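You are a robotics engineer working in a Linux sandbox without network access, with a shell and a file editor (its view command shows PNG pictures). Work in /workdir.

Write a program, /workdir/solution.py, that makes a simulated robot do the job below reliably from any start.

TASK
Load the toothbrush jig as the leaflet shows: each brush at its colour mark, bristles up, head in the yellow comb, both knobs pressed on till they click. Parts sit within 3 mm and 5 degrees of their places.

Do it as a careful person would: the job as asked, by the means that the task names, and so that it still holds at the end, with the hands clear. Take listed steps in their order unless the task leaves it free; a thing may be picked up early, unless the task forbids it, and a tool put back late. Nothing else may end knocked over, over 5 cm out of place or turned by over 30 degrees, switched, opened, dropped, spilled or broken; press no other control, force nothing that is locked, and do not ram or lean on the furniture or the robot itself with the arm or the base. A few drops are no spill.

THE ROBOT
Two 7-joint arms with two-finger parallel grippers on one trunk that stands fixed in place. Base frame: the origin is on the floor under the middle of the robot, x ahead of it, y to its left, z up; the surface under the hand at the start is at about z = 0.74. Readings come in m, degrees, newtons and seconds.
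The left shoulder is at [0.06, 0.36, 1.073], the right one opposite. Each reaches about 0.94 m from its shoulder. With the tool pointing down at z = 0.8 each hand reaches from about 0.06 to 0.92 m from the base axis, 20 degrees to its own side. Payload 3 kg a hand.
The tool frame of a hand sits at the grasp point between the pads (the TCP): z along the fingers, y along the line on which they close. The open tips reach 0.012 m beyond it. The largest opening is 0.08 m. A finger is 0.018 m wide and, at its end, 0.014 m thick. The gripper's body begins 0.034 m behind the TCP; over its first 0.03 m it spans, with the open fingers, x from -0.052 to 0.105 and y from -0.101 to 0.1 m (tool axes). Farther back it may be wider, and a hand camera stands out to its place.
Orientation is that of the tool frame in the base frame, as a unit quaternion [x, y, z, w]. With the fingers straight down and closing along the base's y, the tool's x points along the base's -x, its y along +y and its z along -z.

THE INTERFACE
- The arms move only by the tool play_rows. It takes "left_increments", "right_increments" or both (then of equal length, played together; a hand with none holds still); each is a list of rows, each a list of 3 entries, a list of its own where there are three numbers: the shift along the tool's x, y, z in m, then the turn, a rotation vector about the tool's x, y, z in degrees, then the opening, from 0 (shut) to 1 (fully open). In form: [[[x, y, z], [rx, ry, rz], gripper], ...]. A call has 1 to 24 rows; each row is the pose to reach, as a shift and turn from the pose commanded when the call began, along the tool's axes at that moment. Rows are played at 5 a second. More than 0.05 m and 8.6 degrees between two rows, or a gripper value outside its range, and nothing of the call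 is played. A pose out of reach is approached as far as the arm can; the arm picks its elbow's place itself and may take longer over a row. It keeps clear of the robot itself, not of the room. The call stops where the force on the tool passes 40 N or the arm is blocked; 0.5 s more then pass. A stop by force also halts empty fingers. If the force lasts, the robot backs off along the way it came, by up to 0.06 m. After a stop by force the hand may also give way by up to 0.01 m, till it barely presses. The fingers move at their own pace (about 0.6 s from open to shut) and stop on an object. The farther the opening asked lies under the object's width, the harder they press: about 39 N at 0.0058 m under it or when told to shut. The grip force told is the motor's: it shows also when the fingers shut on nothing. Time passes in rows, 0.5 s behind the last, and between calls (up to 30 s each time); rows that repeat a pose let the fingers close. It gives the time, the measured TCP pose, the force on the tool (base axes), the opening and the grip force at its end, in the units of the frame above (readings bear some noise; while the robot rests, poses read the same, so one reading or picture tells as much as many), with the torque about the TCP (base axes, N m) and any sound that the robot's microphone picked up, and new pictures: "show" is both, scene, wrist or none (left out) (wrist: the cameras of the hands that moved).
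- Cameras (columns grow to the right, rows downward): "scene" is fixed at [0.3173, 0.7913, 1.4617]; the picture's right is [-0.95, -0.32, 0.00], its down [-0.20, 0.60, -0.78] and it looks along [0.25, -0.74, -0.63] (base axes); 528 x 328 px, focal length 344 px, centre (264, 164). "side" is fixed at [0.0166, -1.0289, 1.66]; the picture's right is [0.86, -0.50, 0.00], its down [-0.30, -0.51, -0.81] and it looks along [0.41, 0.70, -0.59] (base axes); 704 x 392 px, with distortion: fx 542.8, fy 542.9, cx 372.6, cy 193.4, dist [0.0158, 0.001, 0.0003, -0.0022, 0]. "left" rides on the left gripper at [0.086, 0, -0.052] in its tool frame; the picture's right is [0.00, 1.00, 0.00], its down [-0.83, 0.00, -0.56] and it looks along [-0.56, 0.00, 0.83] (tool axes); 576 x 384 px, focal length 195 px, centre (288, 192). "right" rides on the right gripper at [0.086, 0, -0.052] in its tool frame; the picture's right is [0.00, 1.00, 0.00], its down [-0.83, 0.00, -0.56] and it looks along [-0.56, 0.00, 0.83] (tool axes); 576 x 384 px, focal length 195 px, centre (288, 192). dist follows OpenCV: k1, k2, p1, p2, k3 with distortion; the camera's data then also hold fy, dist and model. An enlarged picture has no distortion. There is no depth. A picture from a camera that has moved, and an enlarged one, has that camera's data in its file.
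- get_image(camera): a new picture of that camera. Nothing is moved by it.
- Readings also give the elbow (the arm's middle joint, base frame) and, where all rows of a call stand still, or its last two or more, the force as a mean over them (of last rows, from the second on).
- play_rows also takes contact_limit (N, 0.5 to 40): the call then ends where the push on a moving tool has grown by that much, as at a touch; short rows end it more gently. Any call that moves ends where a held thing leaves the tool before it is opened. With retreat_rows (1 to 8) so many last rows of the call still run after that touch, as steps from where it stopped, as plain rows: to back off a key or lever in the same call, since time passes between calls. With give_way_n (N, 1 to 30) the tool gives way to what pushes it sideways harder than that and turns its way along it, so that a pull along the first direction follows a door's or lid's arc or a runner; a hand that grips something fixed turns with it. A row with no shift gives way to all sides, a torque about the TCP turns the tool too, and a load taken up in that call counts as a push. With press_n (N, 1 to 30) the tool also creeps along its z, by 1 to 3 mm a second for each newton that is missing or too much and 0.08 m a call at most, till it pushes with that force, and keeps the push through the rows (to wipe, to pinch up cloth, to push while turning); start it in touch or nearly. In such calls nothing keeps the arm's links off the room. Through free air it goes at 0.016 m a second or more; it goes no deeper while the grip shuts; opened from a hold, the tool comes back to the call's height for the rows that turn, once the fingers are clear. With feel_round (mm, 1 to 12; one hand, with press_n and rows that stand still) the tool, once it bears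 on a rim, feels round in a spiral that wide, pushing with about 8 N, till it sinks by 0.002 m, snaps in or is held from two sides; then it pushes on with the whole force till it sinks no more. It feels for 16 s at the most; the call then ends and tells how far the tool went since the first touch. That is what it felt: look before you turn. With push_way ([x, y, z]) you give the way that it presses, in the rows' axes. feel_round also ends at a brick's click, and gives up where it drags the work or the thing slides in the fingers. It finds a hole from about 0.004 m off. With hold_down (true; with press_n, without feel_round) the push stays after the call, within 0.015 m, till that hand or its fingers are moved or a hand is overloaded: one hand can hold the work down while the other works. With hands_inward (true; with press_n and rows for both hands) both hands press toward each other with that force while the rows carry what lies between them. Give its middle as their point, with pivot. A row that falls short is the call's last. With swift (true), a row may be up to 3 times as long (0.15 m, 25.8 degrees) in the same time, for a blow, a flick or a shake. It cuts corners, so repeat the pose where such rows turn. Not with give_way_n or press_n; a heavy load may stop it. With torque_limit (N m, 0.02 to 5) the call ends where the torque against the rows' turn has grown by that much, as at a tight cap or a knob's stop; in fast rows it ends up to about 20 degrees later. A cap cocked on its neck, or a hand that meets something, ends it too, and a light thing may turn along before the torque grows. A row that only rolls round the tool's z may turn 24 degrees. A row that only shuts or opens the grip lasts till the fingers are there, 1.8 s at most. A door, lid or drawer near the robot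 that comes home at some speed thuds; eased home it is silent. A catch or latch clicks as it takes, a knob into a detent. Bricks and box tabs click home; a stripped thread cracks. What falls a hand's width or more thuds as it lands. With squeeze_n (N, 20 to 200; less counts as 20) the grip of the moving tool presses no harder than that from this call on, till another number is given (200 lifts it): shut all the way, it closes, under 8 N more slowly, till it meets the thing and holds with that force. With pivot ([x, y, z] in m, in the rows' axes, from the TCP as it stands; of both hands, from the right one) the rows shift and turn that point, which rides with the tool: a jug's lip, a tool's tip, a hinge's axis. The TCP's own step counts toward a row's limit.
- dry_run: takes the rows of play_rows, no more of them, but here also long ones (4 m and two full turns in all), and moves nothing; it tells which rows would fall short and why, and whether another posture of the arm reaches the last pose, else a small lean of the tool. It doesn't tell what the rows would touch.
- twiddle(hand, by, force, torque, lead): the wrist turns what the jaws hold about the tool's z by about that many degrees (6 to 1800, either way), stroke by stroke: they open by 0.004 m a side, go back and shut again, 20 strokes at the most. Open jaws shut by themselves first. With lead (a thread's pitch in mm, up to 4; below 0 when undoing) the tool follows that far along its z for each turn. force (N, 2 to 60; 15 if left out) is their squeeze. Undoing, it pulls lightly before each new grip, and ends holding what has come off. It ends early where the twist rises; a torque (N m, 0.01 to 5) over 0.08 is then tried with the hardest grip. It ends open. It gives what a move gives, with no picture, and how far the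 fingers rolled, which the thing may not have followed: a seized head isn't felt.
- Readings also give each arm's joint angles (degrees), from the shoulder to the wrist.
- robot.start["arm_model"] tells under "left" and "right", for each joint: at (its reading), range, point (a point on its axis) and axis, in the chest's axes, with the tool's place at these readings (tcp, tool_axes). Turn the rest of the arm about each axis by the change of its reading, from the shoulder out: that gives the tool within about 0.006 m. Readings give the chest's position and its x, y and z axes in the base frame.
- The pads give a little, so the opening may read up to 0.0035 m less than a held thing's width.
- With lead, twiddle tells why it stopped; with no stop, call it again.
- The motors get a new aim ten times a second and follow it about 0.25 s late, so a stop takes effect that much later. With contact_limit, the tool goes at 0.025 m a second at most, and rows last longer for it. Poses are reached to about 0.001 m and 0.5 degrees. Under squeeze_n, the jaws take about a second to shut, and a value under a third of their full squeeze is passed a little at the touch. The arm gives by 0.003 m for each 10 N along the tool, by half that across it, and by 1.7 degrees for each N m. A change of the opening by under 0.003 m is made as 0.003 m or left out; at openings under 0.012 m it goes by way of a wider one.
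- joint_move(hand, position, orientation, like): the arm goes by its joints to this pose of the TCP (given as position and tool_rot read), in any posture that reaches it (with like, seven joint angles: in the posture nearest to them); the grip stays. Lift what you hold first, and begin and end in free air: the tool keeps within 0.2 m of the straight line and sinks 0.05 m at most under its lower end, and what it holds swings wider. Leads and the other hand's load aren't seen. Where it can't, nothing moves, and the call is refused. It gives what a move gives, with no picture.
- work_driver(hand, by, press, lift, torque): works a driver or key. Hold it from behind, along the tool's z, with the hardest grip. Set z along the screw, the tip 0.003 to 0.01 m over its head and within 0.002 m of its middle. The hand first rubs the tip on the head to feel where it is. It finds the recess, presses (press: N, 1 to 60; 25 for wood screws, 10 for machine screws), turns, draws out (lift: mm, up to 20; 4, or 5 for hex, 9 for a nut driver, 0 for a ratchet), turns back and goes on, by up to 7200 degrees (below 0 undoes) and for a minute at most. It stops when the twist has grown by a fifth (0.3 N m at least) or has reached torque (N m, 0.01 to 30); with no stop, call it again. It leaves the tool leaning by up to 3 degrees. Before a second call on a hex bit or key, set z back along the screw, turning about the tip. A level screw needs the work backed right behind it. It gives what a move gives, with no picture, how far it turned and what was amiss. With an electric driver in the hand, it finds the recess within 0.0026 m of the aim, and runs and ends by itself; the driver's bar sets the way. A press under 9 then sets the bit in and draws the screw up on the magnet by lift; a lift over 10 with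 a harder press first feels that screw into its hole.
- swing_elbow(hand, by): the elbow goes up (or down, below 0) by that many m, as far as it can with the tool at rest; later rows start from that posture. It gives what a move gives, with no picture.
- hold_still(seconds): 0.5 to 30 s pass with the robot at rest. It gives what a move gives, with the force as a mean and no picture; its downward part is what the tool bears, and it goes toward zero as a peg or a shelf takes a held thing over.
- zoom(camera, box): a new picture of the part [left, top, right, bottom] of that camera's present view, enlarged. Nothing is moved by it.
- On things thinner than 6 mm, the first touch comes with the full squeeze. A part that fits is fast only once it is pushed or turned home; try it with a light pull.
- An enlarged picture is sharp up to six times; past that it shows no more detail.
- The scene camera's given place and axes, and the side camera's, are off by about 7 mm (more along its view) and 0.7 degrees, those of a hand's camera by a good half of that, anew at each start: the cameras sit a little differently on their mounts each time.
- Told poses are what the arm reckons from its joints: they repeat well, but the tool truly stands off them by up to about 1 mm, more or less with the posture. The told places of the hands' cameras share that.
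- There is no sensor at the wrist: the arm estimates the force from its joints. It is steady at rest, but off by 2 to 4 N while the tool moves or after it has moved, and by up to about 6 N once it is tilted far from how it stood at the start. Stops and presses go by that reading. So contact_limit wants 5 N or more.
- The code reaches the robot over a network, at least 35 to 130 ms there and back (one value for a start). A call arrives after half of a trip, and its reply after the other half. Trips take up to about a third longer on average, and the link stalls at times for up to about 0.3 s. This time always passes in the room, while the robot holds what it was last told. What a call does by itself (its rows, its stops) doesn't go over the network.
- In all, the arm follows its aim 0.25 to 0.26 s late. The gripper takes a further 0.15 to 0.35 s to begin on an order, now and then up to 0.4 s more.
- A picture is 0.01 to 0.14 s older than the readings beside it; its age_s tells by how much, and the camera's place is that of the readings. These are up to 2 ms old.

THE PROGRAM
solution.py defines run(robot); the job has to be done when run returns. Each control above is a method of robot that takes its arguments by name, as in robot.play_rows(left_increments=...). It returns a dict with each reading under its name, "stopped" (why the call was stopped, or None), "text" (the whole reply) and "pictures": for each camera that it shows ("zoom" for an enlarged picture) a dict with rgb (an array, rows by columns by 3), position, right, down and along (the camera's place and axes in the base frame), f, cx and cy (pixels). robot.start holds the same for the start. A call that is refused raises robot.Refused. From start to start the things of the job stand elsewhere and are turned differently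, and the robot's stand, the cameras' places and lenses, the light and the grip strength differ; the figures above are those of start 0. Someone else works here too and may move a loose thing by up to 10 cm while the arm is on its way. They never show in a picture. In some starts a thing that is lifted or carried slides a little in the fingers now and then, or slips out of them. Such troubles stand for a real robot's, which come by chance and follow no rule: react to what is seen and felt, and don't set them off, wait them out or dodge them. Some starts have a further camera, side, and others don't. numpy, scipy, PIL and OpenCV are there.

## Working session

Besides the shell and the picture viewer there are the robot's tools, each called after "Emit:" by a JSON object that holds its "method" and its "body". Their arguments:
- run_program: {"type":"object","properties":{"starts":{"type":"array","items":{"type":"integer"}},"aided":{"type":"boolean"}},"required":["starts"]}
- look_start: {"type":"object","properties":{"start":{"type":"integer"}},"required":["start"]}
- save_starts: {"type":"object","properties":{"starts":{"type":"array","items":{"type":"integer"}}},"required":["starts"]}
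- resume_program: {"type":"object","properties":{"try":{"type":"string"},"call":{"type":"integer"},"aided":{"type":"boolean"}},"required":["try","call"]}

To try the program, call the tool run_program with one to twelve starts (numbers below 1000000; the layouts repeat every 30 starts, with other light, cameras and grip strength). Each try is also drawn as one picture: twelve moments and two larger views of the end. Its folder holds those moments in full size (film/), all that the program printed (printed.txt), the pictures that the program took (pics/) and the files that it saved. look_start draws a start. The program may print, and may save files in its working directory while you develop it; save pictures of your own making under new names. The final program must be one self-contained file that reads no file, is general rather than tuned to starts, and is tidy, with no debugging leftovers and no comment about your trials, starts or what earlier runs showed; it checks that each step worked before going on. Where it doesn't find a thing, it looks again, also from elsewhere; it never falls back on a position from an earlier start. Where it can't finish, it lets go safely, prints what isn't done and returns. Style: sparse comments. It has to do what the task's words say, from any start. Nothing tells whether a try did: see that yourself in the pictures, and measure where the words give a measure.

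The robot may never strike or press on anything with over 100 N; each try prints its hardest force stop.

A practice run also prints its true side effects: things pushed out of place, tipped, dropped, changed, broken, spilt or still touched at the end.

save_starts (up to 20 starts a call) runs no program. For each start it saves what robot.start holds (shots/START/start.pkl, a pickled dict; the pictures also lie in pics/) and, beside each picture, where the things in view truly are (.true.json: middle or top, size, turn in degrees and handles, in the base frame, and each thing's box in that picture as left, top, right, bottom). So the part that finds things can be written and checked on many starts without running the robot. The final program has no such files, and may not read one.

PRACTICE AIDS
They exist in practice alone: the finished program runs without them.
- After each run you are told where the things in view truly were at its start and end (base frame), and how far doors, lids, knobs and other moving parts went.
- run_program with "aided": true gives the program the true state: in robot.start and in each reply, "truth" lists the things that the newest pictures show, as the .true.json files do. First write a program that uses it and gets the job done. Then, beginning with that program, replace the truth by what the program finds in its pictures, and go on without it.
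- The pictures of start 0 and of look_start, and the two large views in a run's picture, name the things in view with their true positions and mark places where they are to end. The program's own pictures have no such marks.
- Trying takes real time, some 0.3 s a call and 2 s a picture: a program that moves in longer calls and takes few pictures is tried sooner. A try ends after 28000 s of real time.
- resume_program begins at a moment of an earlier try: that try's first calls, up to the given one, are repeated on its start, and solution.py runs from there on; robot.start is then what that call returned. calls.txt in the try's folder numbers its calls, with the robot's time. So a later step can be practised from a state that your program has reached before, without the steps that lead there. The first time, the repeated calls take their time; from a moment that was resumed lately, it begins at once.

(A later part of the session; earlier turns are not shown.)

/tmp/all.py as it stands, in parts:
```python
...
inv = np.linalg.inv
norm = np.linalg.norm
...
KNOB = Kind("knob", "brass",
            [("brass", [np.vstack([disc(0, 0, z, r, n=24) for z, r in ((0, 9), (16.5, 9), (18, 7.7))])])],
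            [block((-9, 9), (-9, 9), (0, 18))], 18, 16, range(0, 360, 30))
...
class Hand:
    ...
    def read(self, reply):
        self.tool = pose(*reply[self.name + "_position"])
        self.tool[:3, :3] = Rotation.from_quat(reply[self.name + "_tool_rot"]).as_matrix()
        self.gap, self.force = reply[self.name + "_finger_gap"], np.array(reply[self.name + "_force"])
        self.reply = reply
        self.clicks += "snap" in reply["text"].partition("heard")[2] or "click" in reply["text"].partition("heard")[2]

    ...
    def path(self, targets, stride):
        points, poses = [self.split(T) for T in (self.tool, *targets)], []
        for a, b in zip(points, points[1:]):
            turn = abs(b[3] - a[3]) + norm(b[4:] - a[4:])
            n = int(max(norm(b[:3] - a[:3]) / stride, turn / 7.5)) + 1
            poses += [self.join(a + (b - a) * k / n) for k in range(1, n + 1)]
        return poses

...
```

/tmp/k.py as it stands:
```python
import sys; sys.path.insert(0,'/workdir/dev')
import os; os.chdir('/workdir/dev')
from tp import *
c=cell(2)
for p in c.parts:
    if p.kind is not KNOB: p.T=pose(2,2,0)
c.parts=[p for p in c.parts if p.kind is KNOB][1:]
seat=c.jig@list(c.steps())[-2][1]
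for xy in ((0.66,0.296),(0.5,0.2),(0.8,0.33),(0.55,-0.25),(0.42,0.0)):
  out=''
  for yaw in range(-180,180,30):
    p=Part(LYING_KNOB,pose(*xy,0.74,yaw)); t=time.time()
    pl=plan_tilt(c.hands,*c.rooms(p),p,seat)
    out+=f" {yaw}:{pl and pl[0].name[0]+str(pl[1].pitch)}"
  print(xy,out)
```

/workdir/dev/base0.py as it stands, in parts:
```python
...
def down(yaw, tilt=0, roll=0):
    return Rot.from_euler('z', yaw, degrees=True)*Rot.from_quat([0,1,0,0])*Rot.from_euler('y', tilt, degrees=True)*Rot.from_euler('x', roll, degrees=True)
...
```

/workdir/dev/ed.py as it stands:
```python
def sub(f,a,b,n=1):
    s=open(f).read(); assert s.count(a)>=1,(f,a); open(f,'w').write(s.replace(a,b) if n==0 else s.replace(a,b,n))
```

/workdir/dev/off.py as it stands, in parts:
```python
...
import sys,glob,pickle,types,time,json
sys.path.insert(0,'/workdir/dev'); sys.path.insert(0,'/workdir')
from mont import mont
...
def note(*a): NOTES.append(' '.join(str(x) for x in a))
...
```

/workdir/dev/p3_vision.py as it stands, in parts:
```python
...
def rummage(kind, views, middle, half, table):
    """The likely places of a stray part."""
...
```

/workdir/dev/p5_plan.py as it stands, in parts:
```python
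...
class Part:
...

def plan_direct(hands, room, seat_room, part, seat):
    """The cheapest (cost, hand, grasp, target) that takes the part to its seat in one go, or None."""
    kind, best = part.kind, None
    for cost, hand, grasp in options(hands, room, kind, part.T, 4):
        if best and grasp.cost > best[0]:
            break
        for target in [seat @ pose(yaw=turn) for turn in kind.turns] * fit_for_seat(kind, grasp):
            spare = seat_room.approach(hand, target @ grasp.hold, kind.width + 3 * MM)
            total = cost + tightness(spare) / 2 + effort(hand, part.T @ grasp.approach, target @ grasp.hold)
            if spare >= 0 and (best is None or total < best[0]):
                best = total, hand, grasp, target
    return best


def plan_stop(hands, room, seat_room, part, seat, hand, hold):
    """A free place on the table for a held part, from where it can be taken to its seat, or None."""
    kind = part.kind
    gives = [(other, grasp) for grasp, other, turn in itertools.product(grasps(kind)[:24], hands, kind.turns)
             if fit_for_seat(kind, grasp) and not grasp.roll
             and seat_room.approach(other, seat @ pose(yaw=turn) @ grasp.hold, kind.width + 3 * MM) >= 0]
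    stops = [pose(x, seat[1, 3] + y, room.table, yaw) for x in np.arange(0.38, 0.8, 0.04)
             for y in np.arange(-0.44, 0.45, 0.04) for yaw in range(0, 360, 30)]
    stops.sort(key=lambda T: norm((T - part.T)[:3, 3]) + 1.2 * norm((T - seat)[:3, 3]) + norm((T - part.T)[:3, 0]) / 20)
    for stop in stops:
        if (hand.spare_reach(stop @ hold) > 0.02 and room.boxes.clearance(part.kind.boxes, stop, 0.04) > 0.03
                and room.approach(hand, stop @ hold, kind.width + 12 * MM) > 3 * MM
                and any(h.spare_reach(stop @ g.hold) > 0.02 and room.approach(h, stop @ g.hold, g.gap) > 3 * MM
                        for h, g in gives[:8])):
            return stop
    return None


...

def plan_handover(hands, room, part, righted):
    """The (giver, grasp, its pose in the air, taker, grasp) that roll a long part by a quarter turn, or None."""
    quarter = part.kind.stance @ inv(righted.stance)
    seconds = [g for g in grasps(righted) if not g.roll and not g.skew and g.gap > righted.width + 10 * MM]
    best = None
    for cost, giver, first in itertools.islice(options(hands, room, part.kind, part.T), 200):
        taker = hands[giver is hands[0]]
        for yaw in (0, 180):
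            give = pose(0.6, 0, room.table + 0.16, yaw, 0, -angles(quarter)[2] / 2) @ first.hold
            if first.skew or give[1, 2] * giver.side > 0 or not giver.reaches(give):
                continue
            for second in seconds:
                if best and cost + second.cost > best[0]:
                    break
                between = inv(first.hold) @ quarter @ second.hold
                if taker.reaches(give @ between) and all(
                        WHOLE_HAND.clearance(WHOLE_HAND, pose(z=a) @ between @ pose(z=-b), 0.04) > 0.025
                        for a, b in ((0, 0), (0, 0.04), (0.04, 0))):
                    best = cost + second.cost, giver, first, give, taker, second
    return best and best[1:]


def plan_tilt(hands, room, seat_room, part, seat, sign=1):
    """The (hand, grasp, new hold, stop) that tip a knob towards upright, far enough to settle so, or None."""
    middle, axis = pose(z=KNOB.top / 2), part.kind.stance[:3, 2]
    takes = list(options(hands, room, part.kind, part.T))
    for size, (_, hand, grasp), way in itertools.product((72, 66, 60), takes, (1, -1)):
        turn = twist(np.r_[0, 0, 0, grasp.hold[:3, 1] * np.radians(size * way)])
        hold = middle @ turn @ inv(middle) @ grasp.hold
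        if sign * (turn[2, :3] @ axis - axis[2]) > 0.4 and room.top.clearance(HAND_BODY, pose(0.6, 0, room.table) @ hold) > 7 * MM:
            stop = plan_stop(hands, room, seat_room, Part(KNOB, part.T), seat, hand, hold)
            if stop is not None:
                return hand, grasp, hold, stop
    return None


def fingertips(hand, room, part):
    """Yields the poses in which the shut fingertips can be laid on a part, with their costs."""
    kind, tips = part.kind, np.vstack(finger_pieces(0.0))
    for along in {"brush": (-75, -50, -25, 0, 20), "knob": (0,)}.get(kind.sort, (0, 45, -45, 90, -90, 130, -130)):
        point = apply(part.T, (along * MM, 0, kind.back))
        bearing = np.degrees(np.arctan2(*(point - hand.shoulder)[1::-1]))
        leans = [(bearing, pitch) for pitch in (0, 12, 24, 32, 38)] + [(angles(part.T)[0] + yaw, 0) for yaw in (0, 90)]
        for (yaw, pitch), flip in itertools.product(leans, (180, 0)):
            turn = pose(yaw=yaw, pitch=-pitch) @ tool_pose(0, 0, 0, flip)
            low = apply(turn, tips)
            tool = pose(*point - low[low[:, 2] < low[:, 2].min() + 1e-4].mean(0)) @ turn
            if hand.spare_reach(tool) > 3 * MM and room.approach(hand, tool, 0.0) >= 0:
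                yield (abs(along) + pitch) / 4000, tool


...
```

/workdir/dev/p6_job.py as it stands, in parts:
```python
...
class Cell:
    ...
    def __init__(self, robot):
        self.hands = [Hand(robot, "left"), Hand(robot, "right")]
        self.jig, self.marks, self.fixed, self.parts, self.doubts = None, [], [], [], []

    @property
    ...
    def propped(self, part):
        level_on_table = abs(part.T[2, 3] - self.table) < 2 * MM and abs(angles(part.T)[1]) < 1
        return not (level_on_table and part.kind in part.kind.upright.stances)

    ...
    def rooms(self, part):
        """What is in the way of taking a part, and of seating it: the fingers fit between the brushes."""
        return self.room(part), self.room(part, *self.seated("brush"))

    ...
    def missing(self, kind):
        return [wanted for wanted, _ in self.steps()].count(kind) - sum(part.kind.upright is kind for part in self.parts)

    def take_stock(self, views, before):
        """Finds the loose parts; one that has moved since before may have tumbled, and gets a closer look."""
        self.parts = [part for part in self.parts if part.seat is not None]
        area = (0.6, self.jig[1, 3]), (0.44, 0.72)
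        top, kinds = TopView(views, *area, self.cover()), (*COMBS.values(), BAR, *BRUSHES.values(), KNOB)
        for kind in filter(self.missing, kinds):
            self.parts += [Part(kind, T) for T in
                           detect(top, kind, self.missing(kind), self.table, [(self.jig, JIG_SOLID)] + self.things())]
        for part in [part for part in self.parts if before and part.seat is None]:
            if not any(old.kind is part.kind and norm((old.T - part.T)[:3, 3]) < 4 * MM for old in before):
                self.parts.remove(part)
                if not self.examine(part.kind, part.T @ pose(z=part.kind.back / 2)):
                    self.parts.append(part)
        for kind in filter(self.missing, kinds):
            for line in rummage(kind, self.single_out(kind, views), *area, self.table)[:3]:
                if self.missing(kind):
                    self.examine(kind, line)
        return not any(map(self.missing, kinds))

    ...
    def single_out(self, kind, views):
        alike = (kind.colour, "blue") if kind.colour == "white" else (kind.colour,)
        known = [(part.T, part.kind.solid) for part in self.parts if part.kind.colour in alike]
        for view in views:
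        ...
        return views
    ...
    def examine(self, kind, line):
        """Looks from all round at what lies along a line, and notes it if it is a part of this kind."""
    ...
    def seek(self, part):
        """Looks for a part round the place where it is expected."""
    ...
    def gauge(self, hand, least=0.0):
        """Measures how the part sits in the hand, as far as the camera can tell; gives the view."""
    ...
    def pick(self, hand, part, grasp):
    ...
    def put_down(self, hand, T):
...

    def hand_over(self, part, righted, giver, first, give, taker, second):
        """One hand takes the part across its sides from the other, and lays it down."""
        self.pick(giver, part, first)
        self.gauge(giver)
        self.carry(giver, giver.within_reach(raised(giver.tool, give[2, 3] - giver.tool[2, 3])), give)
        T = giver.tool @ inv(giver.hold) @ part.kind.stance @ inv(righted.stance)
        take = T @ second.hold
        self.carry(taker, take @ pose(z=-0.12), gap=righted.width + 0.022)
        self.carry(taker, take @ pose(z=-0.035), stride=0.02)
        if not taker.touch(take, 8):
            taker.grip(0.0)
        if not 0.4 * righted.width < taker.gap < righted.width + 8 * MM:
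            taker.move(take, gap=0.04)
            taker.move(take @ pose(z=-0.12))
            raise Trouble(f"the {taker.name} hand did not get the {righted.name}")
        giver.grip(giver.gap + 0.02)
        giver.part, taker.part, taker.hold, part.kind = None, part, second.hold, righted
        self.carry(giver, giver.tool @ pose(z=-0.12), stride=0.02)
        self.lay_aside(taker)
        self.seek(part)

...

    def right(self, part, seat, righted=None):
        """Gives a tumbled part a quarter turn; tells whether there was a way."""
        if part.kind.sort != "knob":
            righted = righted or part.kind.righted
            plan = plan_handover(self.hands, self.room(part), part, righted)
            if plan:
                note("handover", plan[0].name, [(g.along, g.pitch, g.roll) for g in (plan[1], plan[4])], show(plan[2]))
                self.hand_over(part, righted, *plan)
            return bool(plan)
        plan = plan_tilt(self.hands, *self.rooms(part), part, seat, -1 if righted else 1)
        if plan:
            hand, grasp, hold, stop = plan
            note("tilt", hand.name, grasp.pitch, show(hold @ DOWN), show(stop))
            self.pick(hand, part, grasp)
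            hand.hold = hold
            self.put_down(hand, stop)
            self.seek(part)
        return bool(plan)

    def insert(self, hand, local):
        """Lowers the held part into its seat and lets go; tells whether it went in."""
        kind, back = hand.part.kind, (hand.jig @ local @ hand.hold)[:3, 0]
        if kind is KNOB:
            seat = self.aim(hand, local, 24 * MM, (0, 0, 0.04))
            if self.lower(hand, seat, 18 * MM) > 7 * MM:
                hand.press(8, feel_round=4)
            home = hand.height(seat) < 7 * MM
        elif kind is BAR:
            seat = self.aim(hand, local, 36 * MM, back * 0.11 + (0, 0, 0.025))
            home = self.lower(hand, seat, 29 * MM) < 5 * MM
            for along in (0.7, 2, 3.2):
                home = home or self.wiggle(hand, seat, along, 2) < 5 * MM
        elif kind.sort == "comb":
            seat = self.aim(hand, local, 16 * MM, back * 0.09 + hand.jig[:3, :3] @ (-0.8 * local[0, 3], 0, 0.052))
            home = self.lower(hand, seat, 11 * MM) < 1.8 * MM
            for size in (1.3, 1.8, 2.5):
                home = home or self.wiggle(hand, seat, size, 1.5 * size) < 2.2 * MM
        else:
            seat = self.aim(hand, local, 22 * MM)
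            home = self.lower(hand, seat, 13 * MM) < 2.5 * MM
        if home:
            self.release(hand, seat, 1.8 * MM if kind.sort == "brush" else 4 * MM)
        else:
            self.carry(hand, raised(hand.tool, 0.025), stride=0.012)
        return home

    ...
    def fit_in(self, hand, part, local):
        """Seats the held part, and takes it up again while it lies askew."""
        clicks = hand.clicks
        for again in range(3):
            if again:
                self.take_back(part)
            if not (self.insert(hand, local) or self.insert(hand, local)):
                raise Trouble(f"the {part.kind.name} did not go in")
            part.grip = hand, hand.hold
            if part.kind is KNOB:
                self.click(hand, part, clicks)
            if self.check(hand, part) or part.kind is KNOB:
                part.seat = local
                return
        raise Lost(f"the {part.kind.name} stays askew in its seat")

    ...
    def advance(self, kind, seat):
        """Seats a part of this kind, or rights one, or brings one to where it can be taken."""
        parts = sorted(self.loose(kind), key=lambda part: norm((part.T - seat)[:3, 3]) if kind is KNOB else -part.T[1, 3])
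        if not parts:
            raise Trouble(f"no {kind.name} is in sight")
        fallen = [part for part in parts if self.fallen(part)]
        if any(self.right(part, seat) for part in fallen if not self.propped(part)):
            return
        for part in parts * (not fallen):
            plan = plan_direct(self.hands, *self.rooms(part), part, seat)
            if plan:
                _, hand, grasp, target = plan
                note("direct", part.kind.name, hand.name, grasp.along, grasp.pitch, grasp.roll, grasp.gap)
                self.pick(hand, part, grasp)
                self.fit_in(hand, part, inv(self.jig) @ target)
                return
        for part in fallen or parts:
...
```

```bash
cd /workdir/dev; cat > /tmp/e.py <<'E'
import sys; sys.path.insert(0,'/workdir/dev')
from ed import sub
sub('p5_plan.py','''                        for h, g in gives[:8])):
            return stop
''','''                        for h, g in gives[:8])
                and (not kind.righted or plan_righting(hands, room, seat_room, Part(kind, stop), seat))):
            return stop
''')
sub('p5_plan.py','''def plan_handover(hands, room, part, righted):''','''def plan_handover(hands, room, part):''')
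sub('p5_plan.py','''    quarter = part.kind.stance @ inv(righted.stance)
''','''    righted = part.kind.righted
    quarter = part.kind.stance @ inv(righted.stance)
''')
sub('p5_plan.py','part, seat, sign=1):','part, seat):')
sub('p5_plan.py','if sign * (turn[2, :3] @ axis - axis[2]) > 0.4 and','if turn[2, :3] @ axis - axis[2] > 0.4 and')
sub('p5_plan.py','''def fingertips(''','''def plan_righting(hands, room, seat_room, part, seat):
    return plan_tilt(hands, room, seat_room, part, seat) if part.kind.sort == "knob" else plan_handover(hands, room, part)


def fingertips(''')
s=open('p6_job.py').read()
a=s.index('    def right(self'); b=s.index('    def insert(self')
s=s[:a]+'''    def tilt(self, part, hand, grasp, hold, stop):
        """Sets a knob down so far tipped over that it settles on its next face."""
        self.pick(hand, part, grasp)
        hand.hold = hold
        self.put_down(hand, stop)
        self.seek(part)

'''+s[b:]
open('p6_job.py','w').write(s)
sub('p6_job.py','''    def hand_over(self, part, righted, giver, first, give, taker, second):
        """One hand takes the part across its sides from the other, and lays it down."""
''','''    def hand_over(self, part, giver, first, give, taker, second):
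        """One hand takes the part across its sides from the other, and lays it down."""
        righted = part.kind.righted
''')
sub('p6_job.py','''        if any(self.right(part, seat) for part in fallen if not self.propped(part)):
            return
''','''        for part in fallen:
            plan = not self.propped(part) and plan_righting(self.hands, *self.rooms(part), part, seat)
            if plan:
                note("tilt" if kind is KNOB else "handover", kind.name)
                (self.tilt if kind is KNOB else self.hand_over)(part, *plan)
                return
''')
sub('p6_job.py','''            for line in rummage(kind, self.single_out(kind, views), *area, self.table)[:3]:
                if self.missing(kind):
                    self.examine(kind, line)
''','''            lines = rummage(kind, self.single_out(kind, views), *area, self.table)
            ranks = [i + 4 * sum(norm((line - dud)[:2, 3]) < 0.03 for dud in self.duds) for i, line in enumerate(lines)]
            for i in np.argsort(ranks)[:3]:
                if self.missing(kind) and not self.examine(kind, lines[i]):
                    self.duds.append(lines[i])
''')
sub('p6_job.py','''        self.jig, self.marks, self.fixed, self.parts, self.doubts = None, [], [], [], []
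''','''        self.jig, self.marks, self.fixed, self.parts = None, [], [], []
        self.doubts = []  # places where something unseen was felt
        self.duds = []  # places that were examined in vain
''')
sub('p6_job.py','''                part.seat = local
                return
''','''                part.seat, self.duds = local, []
                return
''')
E
python3 /tmp/e.py; grep -n 'did not go in' ../runs/035_start61/trace.txt | cut -d: -f1; n=$(grep -n 'did not go in' ../runs/035_start61/trace.txt | cut -d: -f1); sed -n "$((n-62)),$((n+3))p" ../runs/035_start61/trace.txt | grep '^#' | sed 's/, /,/g' | cut -c1-150; echo; n=$(grep -n 'did not get' ../runs/035_start65/trace.txt | cut -d: -f1); sed -n "$((n-22)),$((n+1))p" ../runs/035_start65/trace.txt |  sed -E 's/ q \[[^]]*\]//; s/, /,/g; s/ M \[[^]]*\]//' | cut -c1-190
```

```text
136
#  yellow comb 0.9399999976158142 0.88 [807.02,156.19,740.72,86.44,-0.0,0.0]
#  red bar 1.0 0.97 [881.13,-60.92,740.72,89.84,-0.0,0.0]
#  green brush 0.8999999761581421 0.68 [530.28,607.55,740.72,-105.16,-0.0,0.0]
#  green brush 0.8500000238418579 0.81 [408.06,-178.42,740.72,67.17,-0.0,0.0]
#  pink brush 0.8799999952316284 0.68 [655.95,452.76,740.72,93.2,-0.0,0.0]
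#  pink brush 0.8700000047683716 0.6 [830.02,-179.17,740.72,93.47,-0.0,0.0]
#  orange brush 0.9599999785423279 0.63 [685.14,-199.29,740.72,101.85,-0.0,0.0]
#  orange brush 0.8899999856948853 0.55 [736.84,536.59,740.72,-80.87,-0.0,0.0]
#  white brush 1.0399999618530273 0.81 [778.23,-177.27,740.72,87.3,-0.0,0.0]
#  white brush 1.0299999713897705 0.78 [498.1,392.01,740.72,104.19,-0.0,0.0]
#  white brush 1.0299999713897705 0.79 [839.47,432.94,740.72,-107.68,-0.0,0.0]
#  white brush 1.0299999713897705 0.74 [532.99,-146.4,740.72,60.56,-0.0,0.0]
#  brass knob 1.0 1.0 [603.81,343.61,740.72,0.0,-0.0,0.0]
#  brass knob 1.0 0.66 [500.61,56.51,740.72,0.0,-0.0,0.0]
#  trace [513.38,118.08,763.93,100.02,1.94,0.02]
#  recognise [(0,0.89,[741.0,99.0,-0.0,0.0]),(0,0.89,[741.0,-81.0,-0.0,0.0]),(0,0.85,[742.0,99.0,0.0,1.0]),(0,0.85,[742.0,-81.0,-0.0,-1.0]),(2,0.67,[7
#  examine blue comb [0.0,-0.0,0.0] 0.8883 [515.59,114.46,740.54,99.02,-0.0,0.0]
#  direct blue comb left 0 0 0 0.026
#  sight blue comb 0.86 [515.48,114.19,740.54,99.09,-0.0,0.0] [-0.25,0.15,0.0,0.07,-0.0,0.0]
#  gauge blue comb 0.84 [0.28,0.07,0.0,-0.04,-0.0,0.0]
#  gauge blue comb 0.85 [-10.74,0.08,-14.41,-1.86,-1.69,-0.0]
#  aim 0.87 [-0.15,-0.22,-0.23,0.01,-0.0,0.0]
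#  off [-0.13,-0.62,3.82,-0.36,-0.66,-0.31]
#  off [-0.49,-1.11,3.6,-0.2,-0.74,-0.23]
#  off [-0.19,-0.7,3.6,-0.36,-0.74,-0.07]
#  off [0.21,-0.8,3.7,-0.36,-0.74,-0.07]
#  gauge blue comb 0.86 [-0.48,-0.13,0.0,0.92,0.0,-0.0]
#  gauge blue comb 0.86 [0.09,-0.18,0.0,0.18,-0.0,-0.0]
#  aim 0.94 [0.01,-0.32,-0.24,0.03,-0.0,0.0]
#  off [0.32,-0.2,3.68,0.09,-0.32,0.16]
#  off [-0.54,-0.33,3.57,-0.08,-0.4,0.24]
#  off [-0.64,0.17,3.57,-0.08,-0.4,0.24]
#  off [-0.2,-0.23,3.65,-0.24,-0.48,0.15]
## Looking again: the blue comb did not go in.
#  gauge blue comb 0.8 [-0.17,0.06,0.0,0.45,-0.0,-0.0]

#  handover right [(16,0,0),(-75,-8,0)] [584.0,-9.62,909.62,180.0,-0.0,135.0]
552.5 l [619.4,610.0,953.4] [0.1,0.2,-0.3] gap 79.9 grip 0.0 F [-3.2,2.1,-2.7] v86 
556.6 r [581.4,-189.3,875.4] [111.9,0.3,-0.0] gap 42.7 grip 0.1 F [0.9,1.1,-0.8] v86 
560.2 r [547.3,173.6,808.0] [208.0,-0.2,-0.2] gap 42.7 grip 0.0 F [0.0,-0.1,-0.8] v86 
561.2 r [546.6,174.7,809.1] [208.5,0.2,0.2] gap 42.7 grip 0.1 F [-0.7,0.8,-1.3] v86 
#  unwind right [20.5,57.6,36.5,80.5,-37.7,54.3,-142.2]
563.0 r [546.6,174.9,809.7] [208.4,0.4,0.3] gap 42.7 grip 0.1 F [-0.6,0.5,-2.3] v86 
#  sight green brush 0.89 [530.84,166.8,740.15,28.51,-0.0,0.0] [-0.5,0.36,0.0,0.04,-0.0,0.0]
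564.1 r [544.9,173.5,771.1] [208.5,-0.2,-0.2] gap 22.7 grip 0.0 F [0.0,-0.4,-0.5] v87 
565.6 r [544.7,175.8,753.4] [208.5,-0.2,-0.2] gap 22.7 grip 0.0 F [0.3,0.6,0.1] v87 
566.7 r [544.8,175.8,753.5] [208.5,-0.2,0.3] gap 10.3 grip 22.0 F [-0.1,0.8,0.8] v87 
568.1 r [544.9,174.9,793.5] [208.5,-0.2,0.3] gap 10.3 grip 22.4 F [0.6,1.5,-2.7] v87 
#  gauge green brush 0.86 [0.17,-0.69,0.0,-0.12,0.0,0.0]
572.6 r [562.8,88.1,910.1] [111.0,21.0,0.1] gap 10.3 grip 21.9 F [-1.5,2.7,-1.8] v88 
577.0 r [584.2,-10.0,909.1] [0.0,45.3,-0.1] gap 10.0 grip 21.7 F [-1.6,3.4,-1.1] v88 
580.7 l [692.0,84.5,998.9] [-3.9,-44.5,8.9] gap 35.4 grip 0.0 F [-3.2,0.9,-1.0] v88 
581.6 l [693.5,85.3,996.4] [-3.5,-44.6,9.1] gap 35.4 grip 0.1 F [-3.6,1.4,0.1] v88 
583.4 l [681.2,25.7,935.9] [-3.2,-44.1,8.5] gap 35.4 grip 0.1 F [-3.4,0.8,-0.6] v88 
585.5 l [676.9,1.3,912.3] [-3.4,-44.6,8.7] gap 35.4 grip 0.0 F [-4.1,1.8,0.8] v88 
586.7 l [677.3,2.1,912.6] [-3.2,-44.6,8.7] gap 0.0 grip 15.7 F [-2.5,2.1,1.5] v88 
588.2 l [676.5,0.9,912.0] [-3.7,-44.4,9.0] gap 39.7 grip 0.0 F [-2.9,2.7,2.9] v88 
589.7 l [693.8,84.3,996.6] [-3.7,-44.0,9.1] gap 40.0 grip 0.0 F [-2.3,0.6,-1.0] v88 
## Looking again: the left hand did not get the green brush.
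591.1 r [583.3,-10.3,948.6] [-0.2,45.2,-0.1] gap 10.0 grip 22.1 F [0.7,1.1,-0.9] v88 
```

```bash
cd /workdir/dev; python3 mg.py 035 | cut -c1-900; n=$(grep -n 'limit at 40' ../runs/035_start65/trace.txt | head -1 | cut -d: -f1); sed -n "$((n-9)),$((n+5))p" ../runs/035_start65/trace.txt |  sed -E 's/ q \[[^]]*\]//; s/, /,/g; s/ M \[[^]]*\]//' | cut -c1-190
```

```text
035_start60 det pink brush 0.86 0.42 | 61.4:11,4,14} {3,11,15} | 169.4:the yellow comb slipped out of the fingers. | 242.7:exam yellow comb [0.0,-0.0,90.0] 0.73 [665,-36,749,92,0,0] | 296.6:exam yellow comb [0.0,-0.0,90.0] 0.76 [662,68,750,92,0,0] | 353.4:exam yellow comb [0.0,-0.0,90.0] 0.83 [499,30,740,89,0,0] | handover | 546.1:the pink brush slipped out of the fingers. | 617.6:exam pink brush [0.0,-0.0,0.0] 0.93 [683,81,777,20,-1,0] | 851.5:the orange brush slipped out of the fingers. | 914.6:exam orange brush [-0.0,-2.5,180.0] 0.74 [694,-269,740,41,0,0] | handover | 950.9:gauge orange brush 0.55 [-4,0,0,-1,0,0] | 995.5:exam orange brush [0.0,-0.0,-90.0] 0.97 [498,-100,740,91,0,0] | handover | 1210.9:aim 0.57 [-0.7,0.3,0.0,0.1,-0.0,0.0] | 1257.6:the brass knob slipped out of the fingers. | 1319.7:the brass knob is not where it was. | 1397.7:wig2
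035_start61 60.9:2,6,15} {3,11,15} | 103.1:the blue comb slipped out of the fingers. | 188.9:gauge blue comb 0.85 [-11,0,-14,-2,-2,0] | 201.2:wig3 | 205.6:wig4 | 222.0:wig3 | 226.4:wig4 | 227.8:the blue comb did not go in. | 231.9:the blue comb slipped out of the fingers. | 327.0:wig2 | 331.4:wig3 | 387.5:the yellow comb slipped out of the fingers. | 478.4:wig2 | 516.4:the green brush slipped out of the fingers. | 577.1:exam green brush [0.0,-0.0,-90.0] 0.87 [493,13,741,42,0,0] | handover | 593.6:sight green brush 0.67 | 618.7:gauge green brush 0.75 [-11,0,0,0,2,0] | 731.1:the white brush slipped out of the fingers. | 939.0:exam white brush [0.0,-0.0,0.0] 0.56 [728,250,778,-19,-1,0] | 1096.8:the pink brush slipped out of the fingers. | 1307.2:aim 0.5 [-0.3,0.6,-0.1,0.2,-0.0,0.0] | 1323.2:aim 0.46 [0.1,0.5,-0.0,-0.0,-0.0,0.0] | 1351.1:the brass knob slipped out of the fingers. | 1467.1:wi
035_start62 58.9:2,5,15} {10,3,14} | 94.2:the blue comb slipped out of the fingers. | det blue comb 0.89 0.37 | 162.5:exam blue comb [0.0,-0.0,90.0] 0.88 [507,27,740,-95,0,0] | handover | 263.2:wig2 | 267.5:wig3 | 318.8:wig2 | 323.1:wig3 | 327.5:wig4 | 433.6:the white brush slipped out of the fingers. | 650.7:the orange brush slipped out of the fingers. | 710.1:exam orange brush [0.0,-0.0,0.0] 0.90 [712,136,780,-41,-3,0] | 816.7:inspect orange brush 0.9 [2.0,0.5,0.0,-0.6,-0.0,0.0] | 833.5:sight red bar 0.58 | 833.5:the red bar is not where it was. | 1049.4:the brass knob slipped out of the fingers. | 1104.3:exam brass knob [180.0,0.0,180.0] 0.92 [669,214,751,1,0,0] | 1143.7:exam brass knob [180.0,0.0,180.0] 0.93 [667,216,751,1,0,0] | 1184.9:exam brass knob [180.0,0.0,180.0] 0.92 [666,217,751,1,0,0] | 1232.3:exam brass knob [0.0,90.0,0.0] 0.98 [651,258,740,5,0,0] | 1245.1:wig2 | 1279.8:ex
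035_start63 66.9:2,6,15} {3,5,15} | 109.7:the blue comb slipped out of the fingers. | det blue comb 0.88 0.36 | 179.8:exam blue comb [0.0,-0.0,90.0] 0.81 [503,74,740,-87,0,0] | handover | 288.5:wig2 | 310.8:wig2 | 368.6:wig2 | 395.5:gauge green brush 0.87 [2,0,0,0,-4,0] | 463.0:the white brush slipped out of the fingers. | 755.8:no white brush is in sight. | 833.1:exam white brush [0.0,-0.0,-90.0] 0.79 [655,280,759,-41,-14,0] | 878.7:exam white brush [0.0,-0.0,-90.0] 0.95 [619,338,740,0,0,0] | handover | 1010.0:the pink brush slipped out of the fingers. | 1076.1:exam pink brush [0.0,-0.0,90.0] 0.80 [745,-84,749,-30,6,0] | 1117.8:exam pink brush [0.0,-0.0,90.0] 0.87 [780,-173,740,60,0,0] | handover | 1291.5:aim 0.59 [1.0,-0.2,0.0,-0.1,-0.0,0.0] | 1311.3:inspect green brush 0.91 [2.0,1.0,0.0,0.2,-0.0,0.0] | 1439.5:the brass knob slipped out of the fingers. | 1499.0:exam brass knob [0.0,90.
035_start64 62.2:12,14,7} {3,11,14} | 123.1:the yellow comb slipped out of the fingers. | 193.9:exam yellow comb [0.0,-0.0,0.0] 0.75 [757,146,749,89,0,0] | 262.4:wig3 | 287.4:wig3 | 326.1:the green brush slipped out of the fingers. | 387.3:exam green brush [0.0,-0.0,0.0] 0.93 [519,64,758,10,-14,0] | 503.0:the white brush is not where it was. | 655.7:the white brush slipped out of the fingers. | 890.6:no white brush is in sight. | 1123.2:no white brush is in sight. | 1369.2:no white brush is in sight. | 1615.6:no white brush is in sight. | 1865.1:no white brush is in sight. | 2127.3:no white brush is in sight. | 2373.8:no white brush is in sight. | 2620.5:no white brush is in sight. | 2620.5:the white brush could not be seated. Not load
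035_start65 61.1:12,5,15} {3,12,15} | 102.5:the blue comb slipped out of the fingers. | 171.0:exam blue comb [0.0,-0.0,90.0] 0.86 [640,-51,758,86,0,0] | 207.6:exam blue comb [0.0,-0.0,90.0] 1.00 [380,-50,740,120,0,0] | handover | 337.4:wig2 | 387.6:wig2 | 436.7:the green brush slipped out of the fingers. | 504.1:exam green brush [0.0,-0.0,90.0] 0.73 [648,-28,770,38,14,0] | 514.2:gauge green brush 0.91 [11,0,-5,0,-3,0] | 541.3:exam green brush [0.0,-0.0,90.0] 0.99 [531,167,740,28,0,0] | handover | 589.7:the left hand did not get the green brush. | 591.1:gauge green brush 0.88 [1,0,-10,-2,-9,0] | det green brush 0.62 0.43 | 683.4:exam green brush [0.0,-0.0,90.0] 0.99 [499,90,740,-121,0,0] | handover | 956.0:the orange brush slipped out of the fingers. | 1014.7:exam orange brush [0.0,-0.0,0.0] 0.95 [703,-44,780,-25,-3,0] | 1085.9:aim 0.59 [1.0,0.4,0.0,-0.6,-0.0,0.0] | 1092.0:check orange br
1222.3 r [688.7,-77.5,797.8] [89.5,16.2,-0.5] gap 21.6 grip 0.1 F [0.3,0.1,-1.0] v174 
1223.5 r [688.6,-77.6,797.9] [89.5,16.2,-0.5] gap 17.5 grip 22.1 F [0.2,0.2,-1.1] v174 
1224.8 r [688.1,-77.1,837.8] [89.5,16.1,-0.4] gap 17.5 grip 22.1 F [-1.1,0.4,-4.7] v174 
1226.6 r [688.2,-183.8,828.7] [89.5,15.9,-0.1] gap 17.5 grip 21.7 F [-0.7,1.8,-2.9] v174 
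#  gauge red bar 0.82 [-0.0,0.11,0.0,0.28,-0.0,-0.0]
1228.5 r [688.1,-76.9,833.0] [89.4,15.7,-0.5] gap 17.5 grip 22.1 F [-0.7,0.2,-3.9] v175 
#  gauge red bar 0.79 [0.0,0.02,0.0,0.02,0.0,-0.0]
#  aim 0.75 [-0.64,0.25,0.13,0.12,-0.0,0.0]
1229.7 r [688.3,-77.3,827.8] [89.4,16.1,-0.6] gap 17.5 grip 22.0 F [-1.2,2.3,-2.5] v176 
1231.7 r [688.2,-77.8,798.0] [89.5,16.1,-0.6] gap 17.5 grip 22.5 F [-1.3,1.5,-2.8] v176 stops so far: 1,the hardest at 40 N | stopped in row 2 (right hand): the force on the tool passed its 
#  off [-0.49,-0.09,0.39,0.11,-0.28,-0.06]
1232.8 r [688.2,-77.9,798.0] [89.4,16.1,-0.6] gap 25.7 grip 0.2 F [-1.0,1.9,-2.0] v176 stops so far: 1,the hardest at 40 N
1234.2 r [688.3,-77.7,822.5] [89.4,16.1,-0.6] gap 25.7 grip 0.0 F [0.3,1.2,-2.7] v176 stops so far: 1,the hardest at 40 N
1235.7 r [688.4,-77.5,852.6] [89.4,16.1,-0.6] gap 44.6 grip 0.0 F [-0.5,0.7,-1.6] v176 stops so far: 1,the hardest at 40 N
#  check red bar 0.96 [-0.0,-0.32,0.0,-0.13,-0.0,0.0]
```

```bash
cd /workdir/dev; cat > /tmp/e.py <<'E'
import sys; sys.path.insert(0,'/workdir/dev')
from ed import sub
sub('p6_job.py','''giver.tool[2, 3])), give)
''','''giver.tool[2, 3])), give)
        self.gauge(giver, 0.45)
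''')
E
python3 /tmp/e.py; ./build.sh t_fail.py; python3 /tmp/k.py >/dev/null && echo ok
```

```text
ok
```

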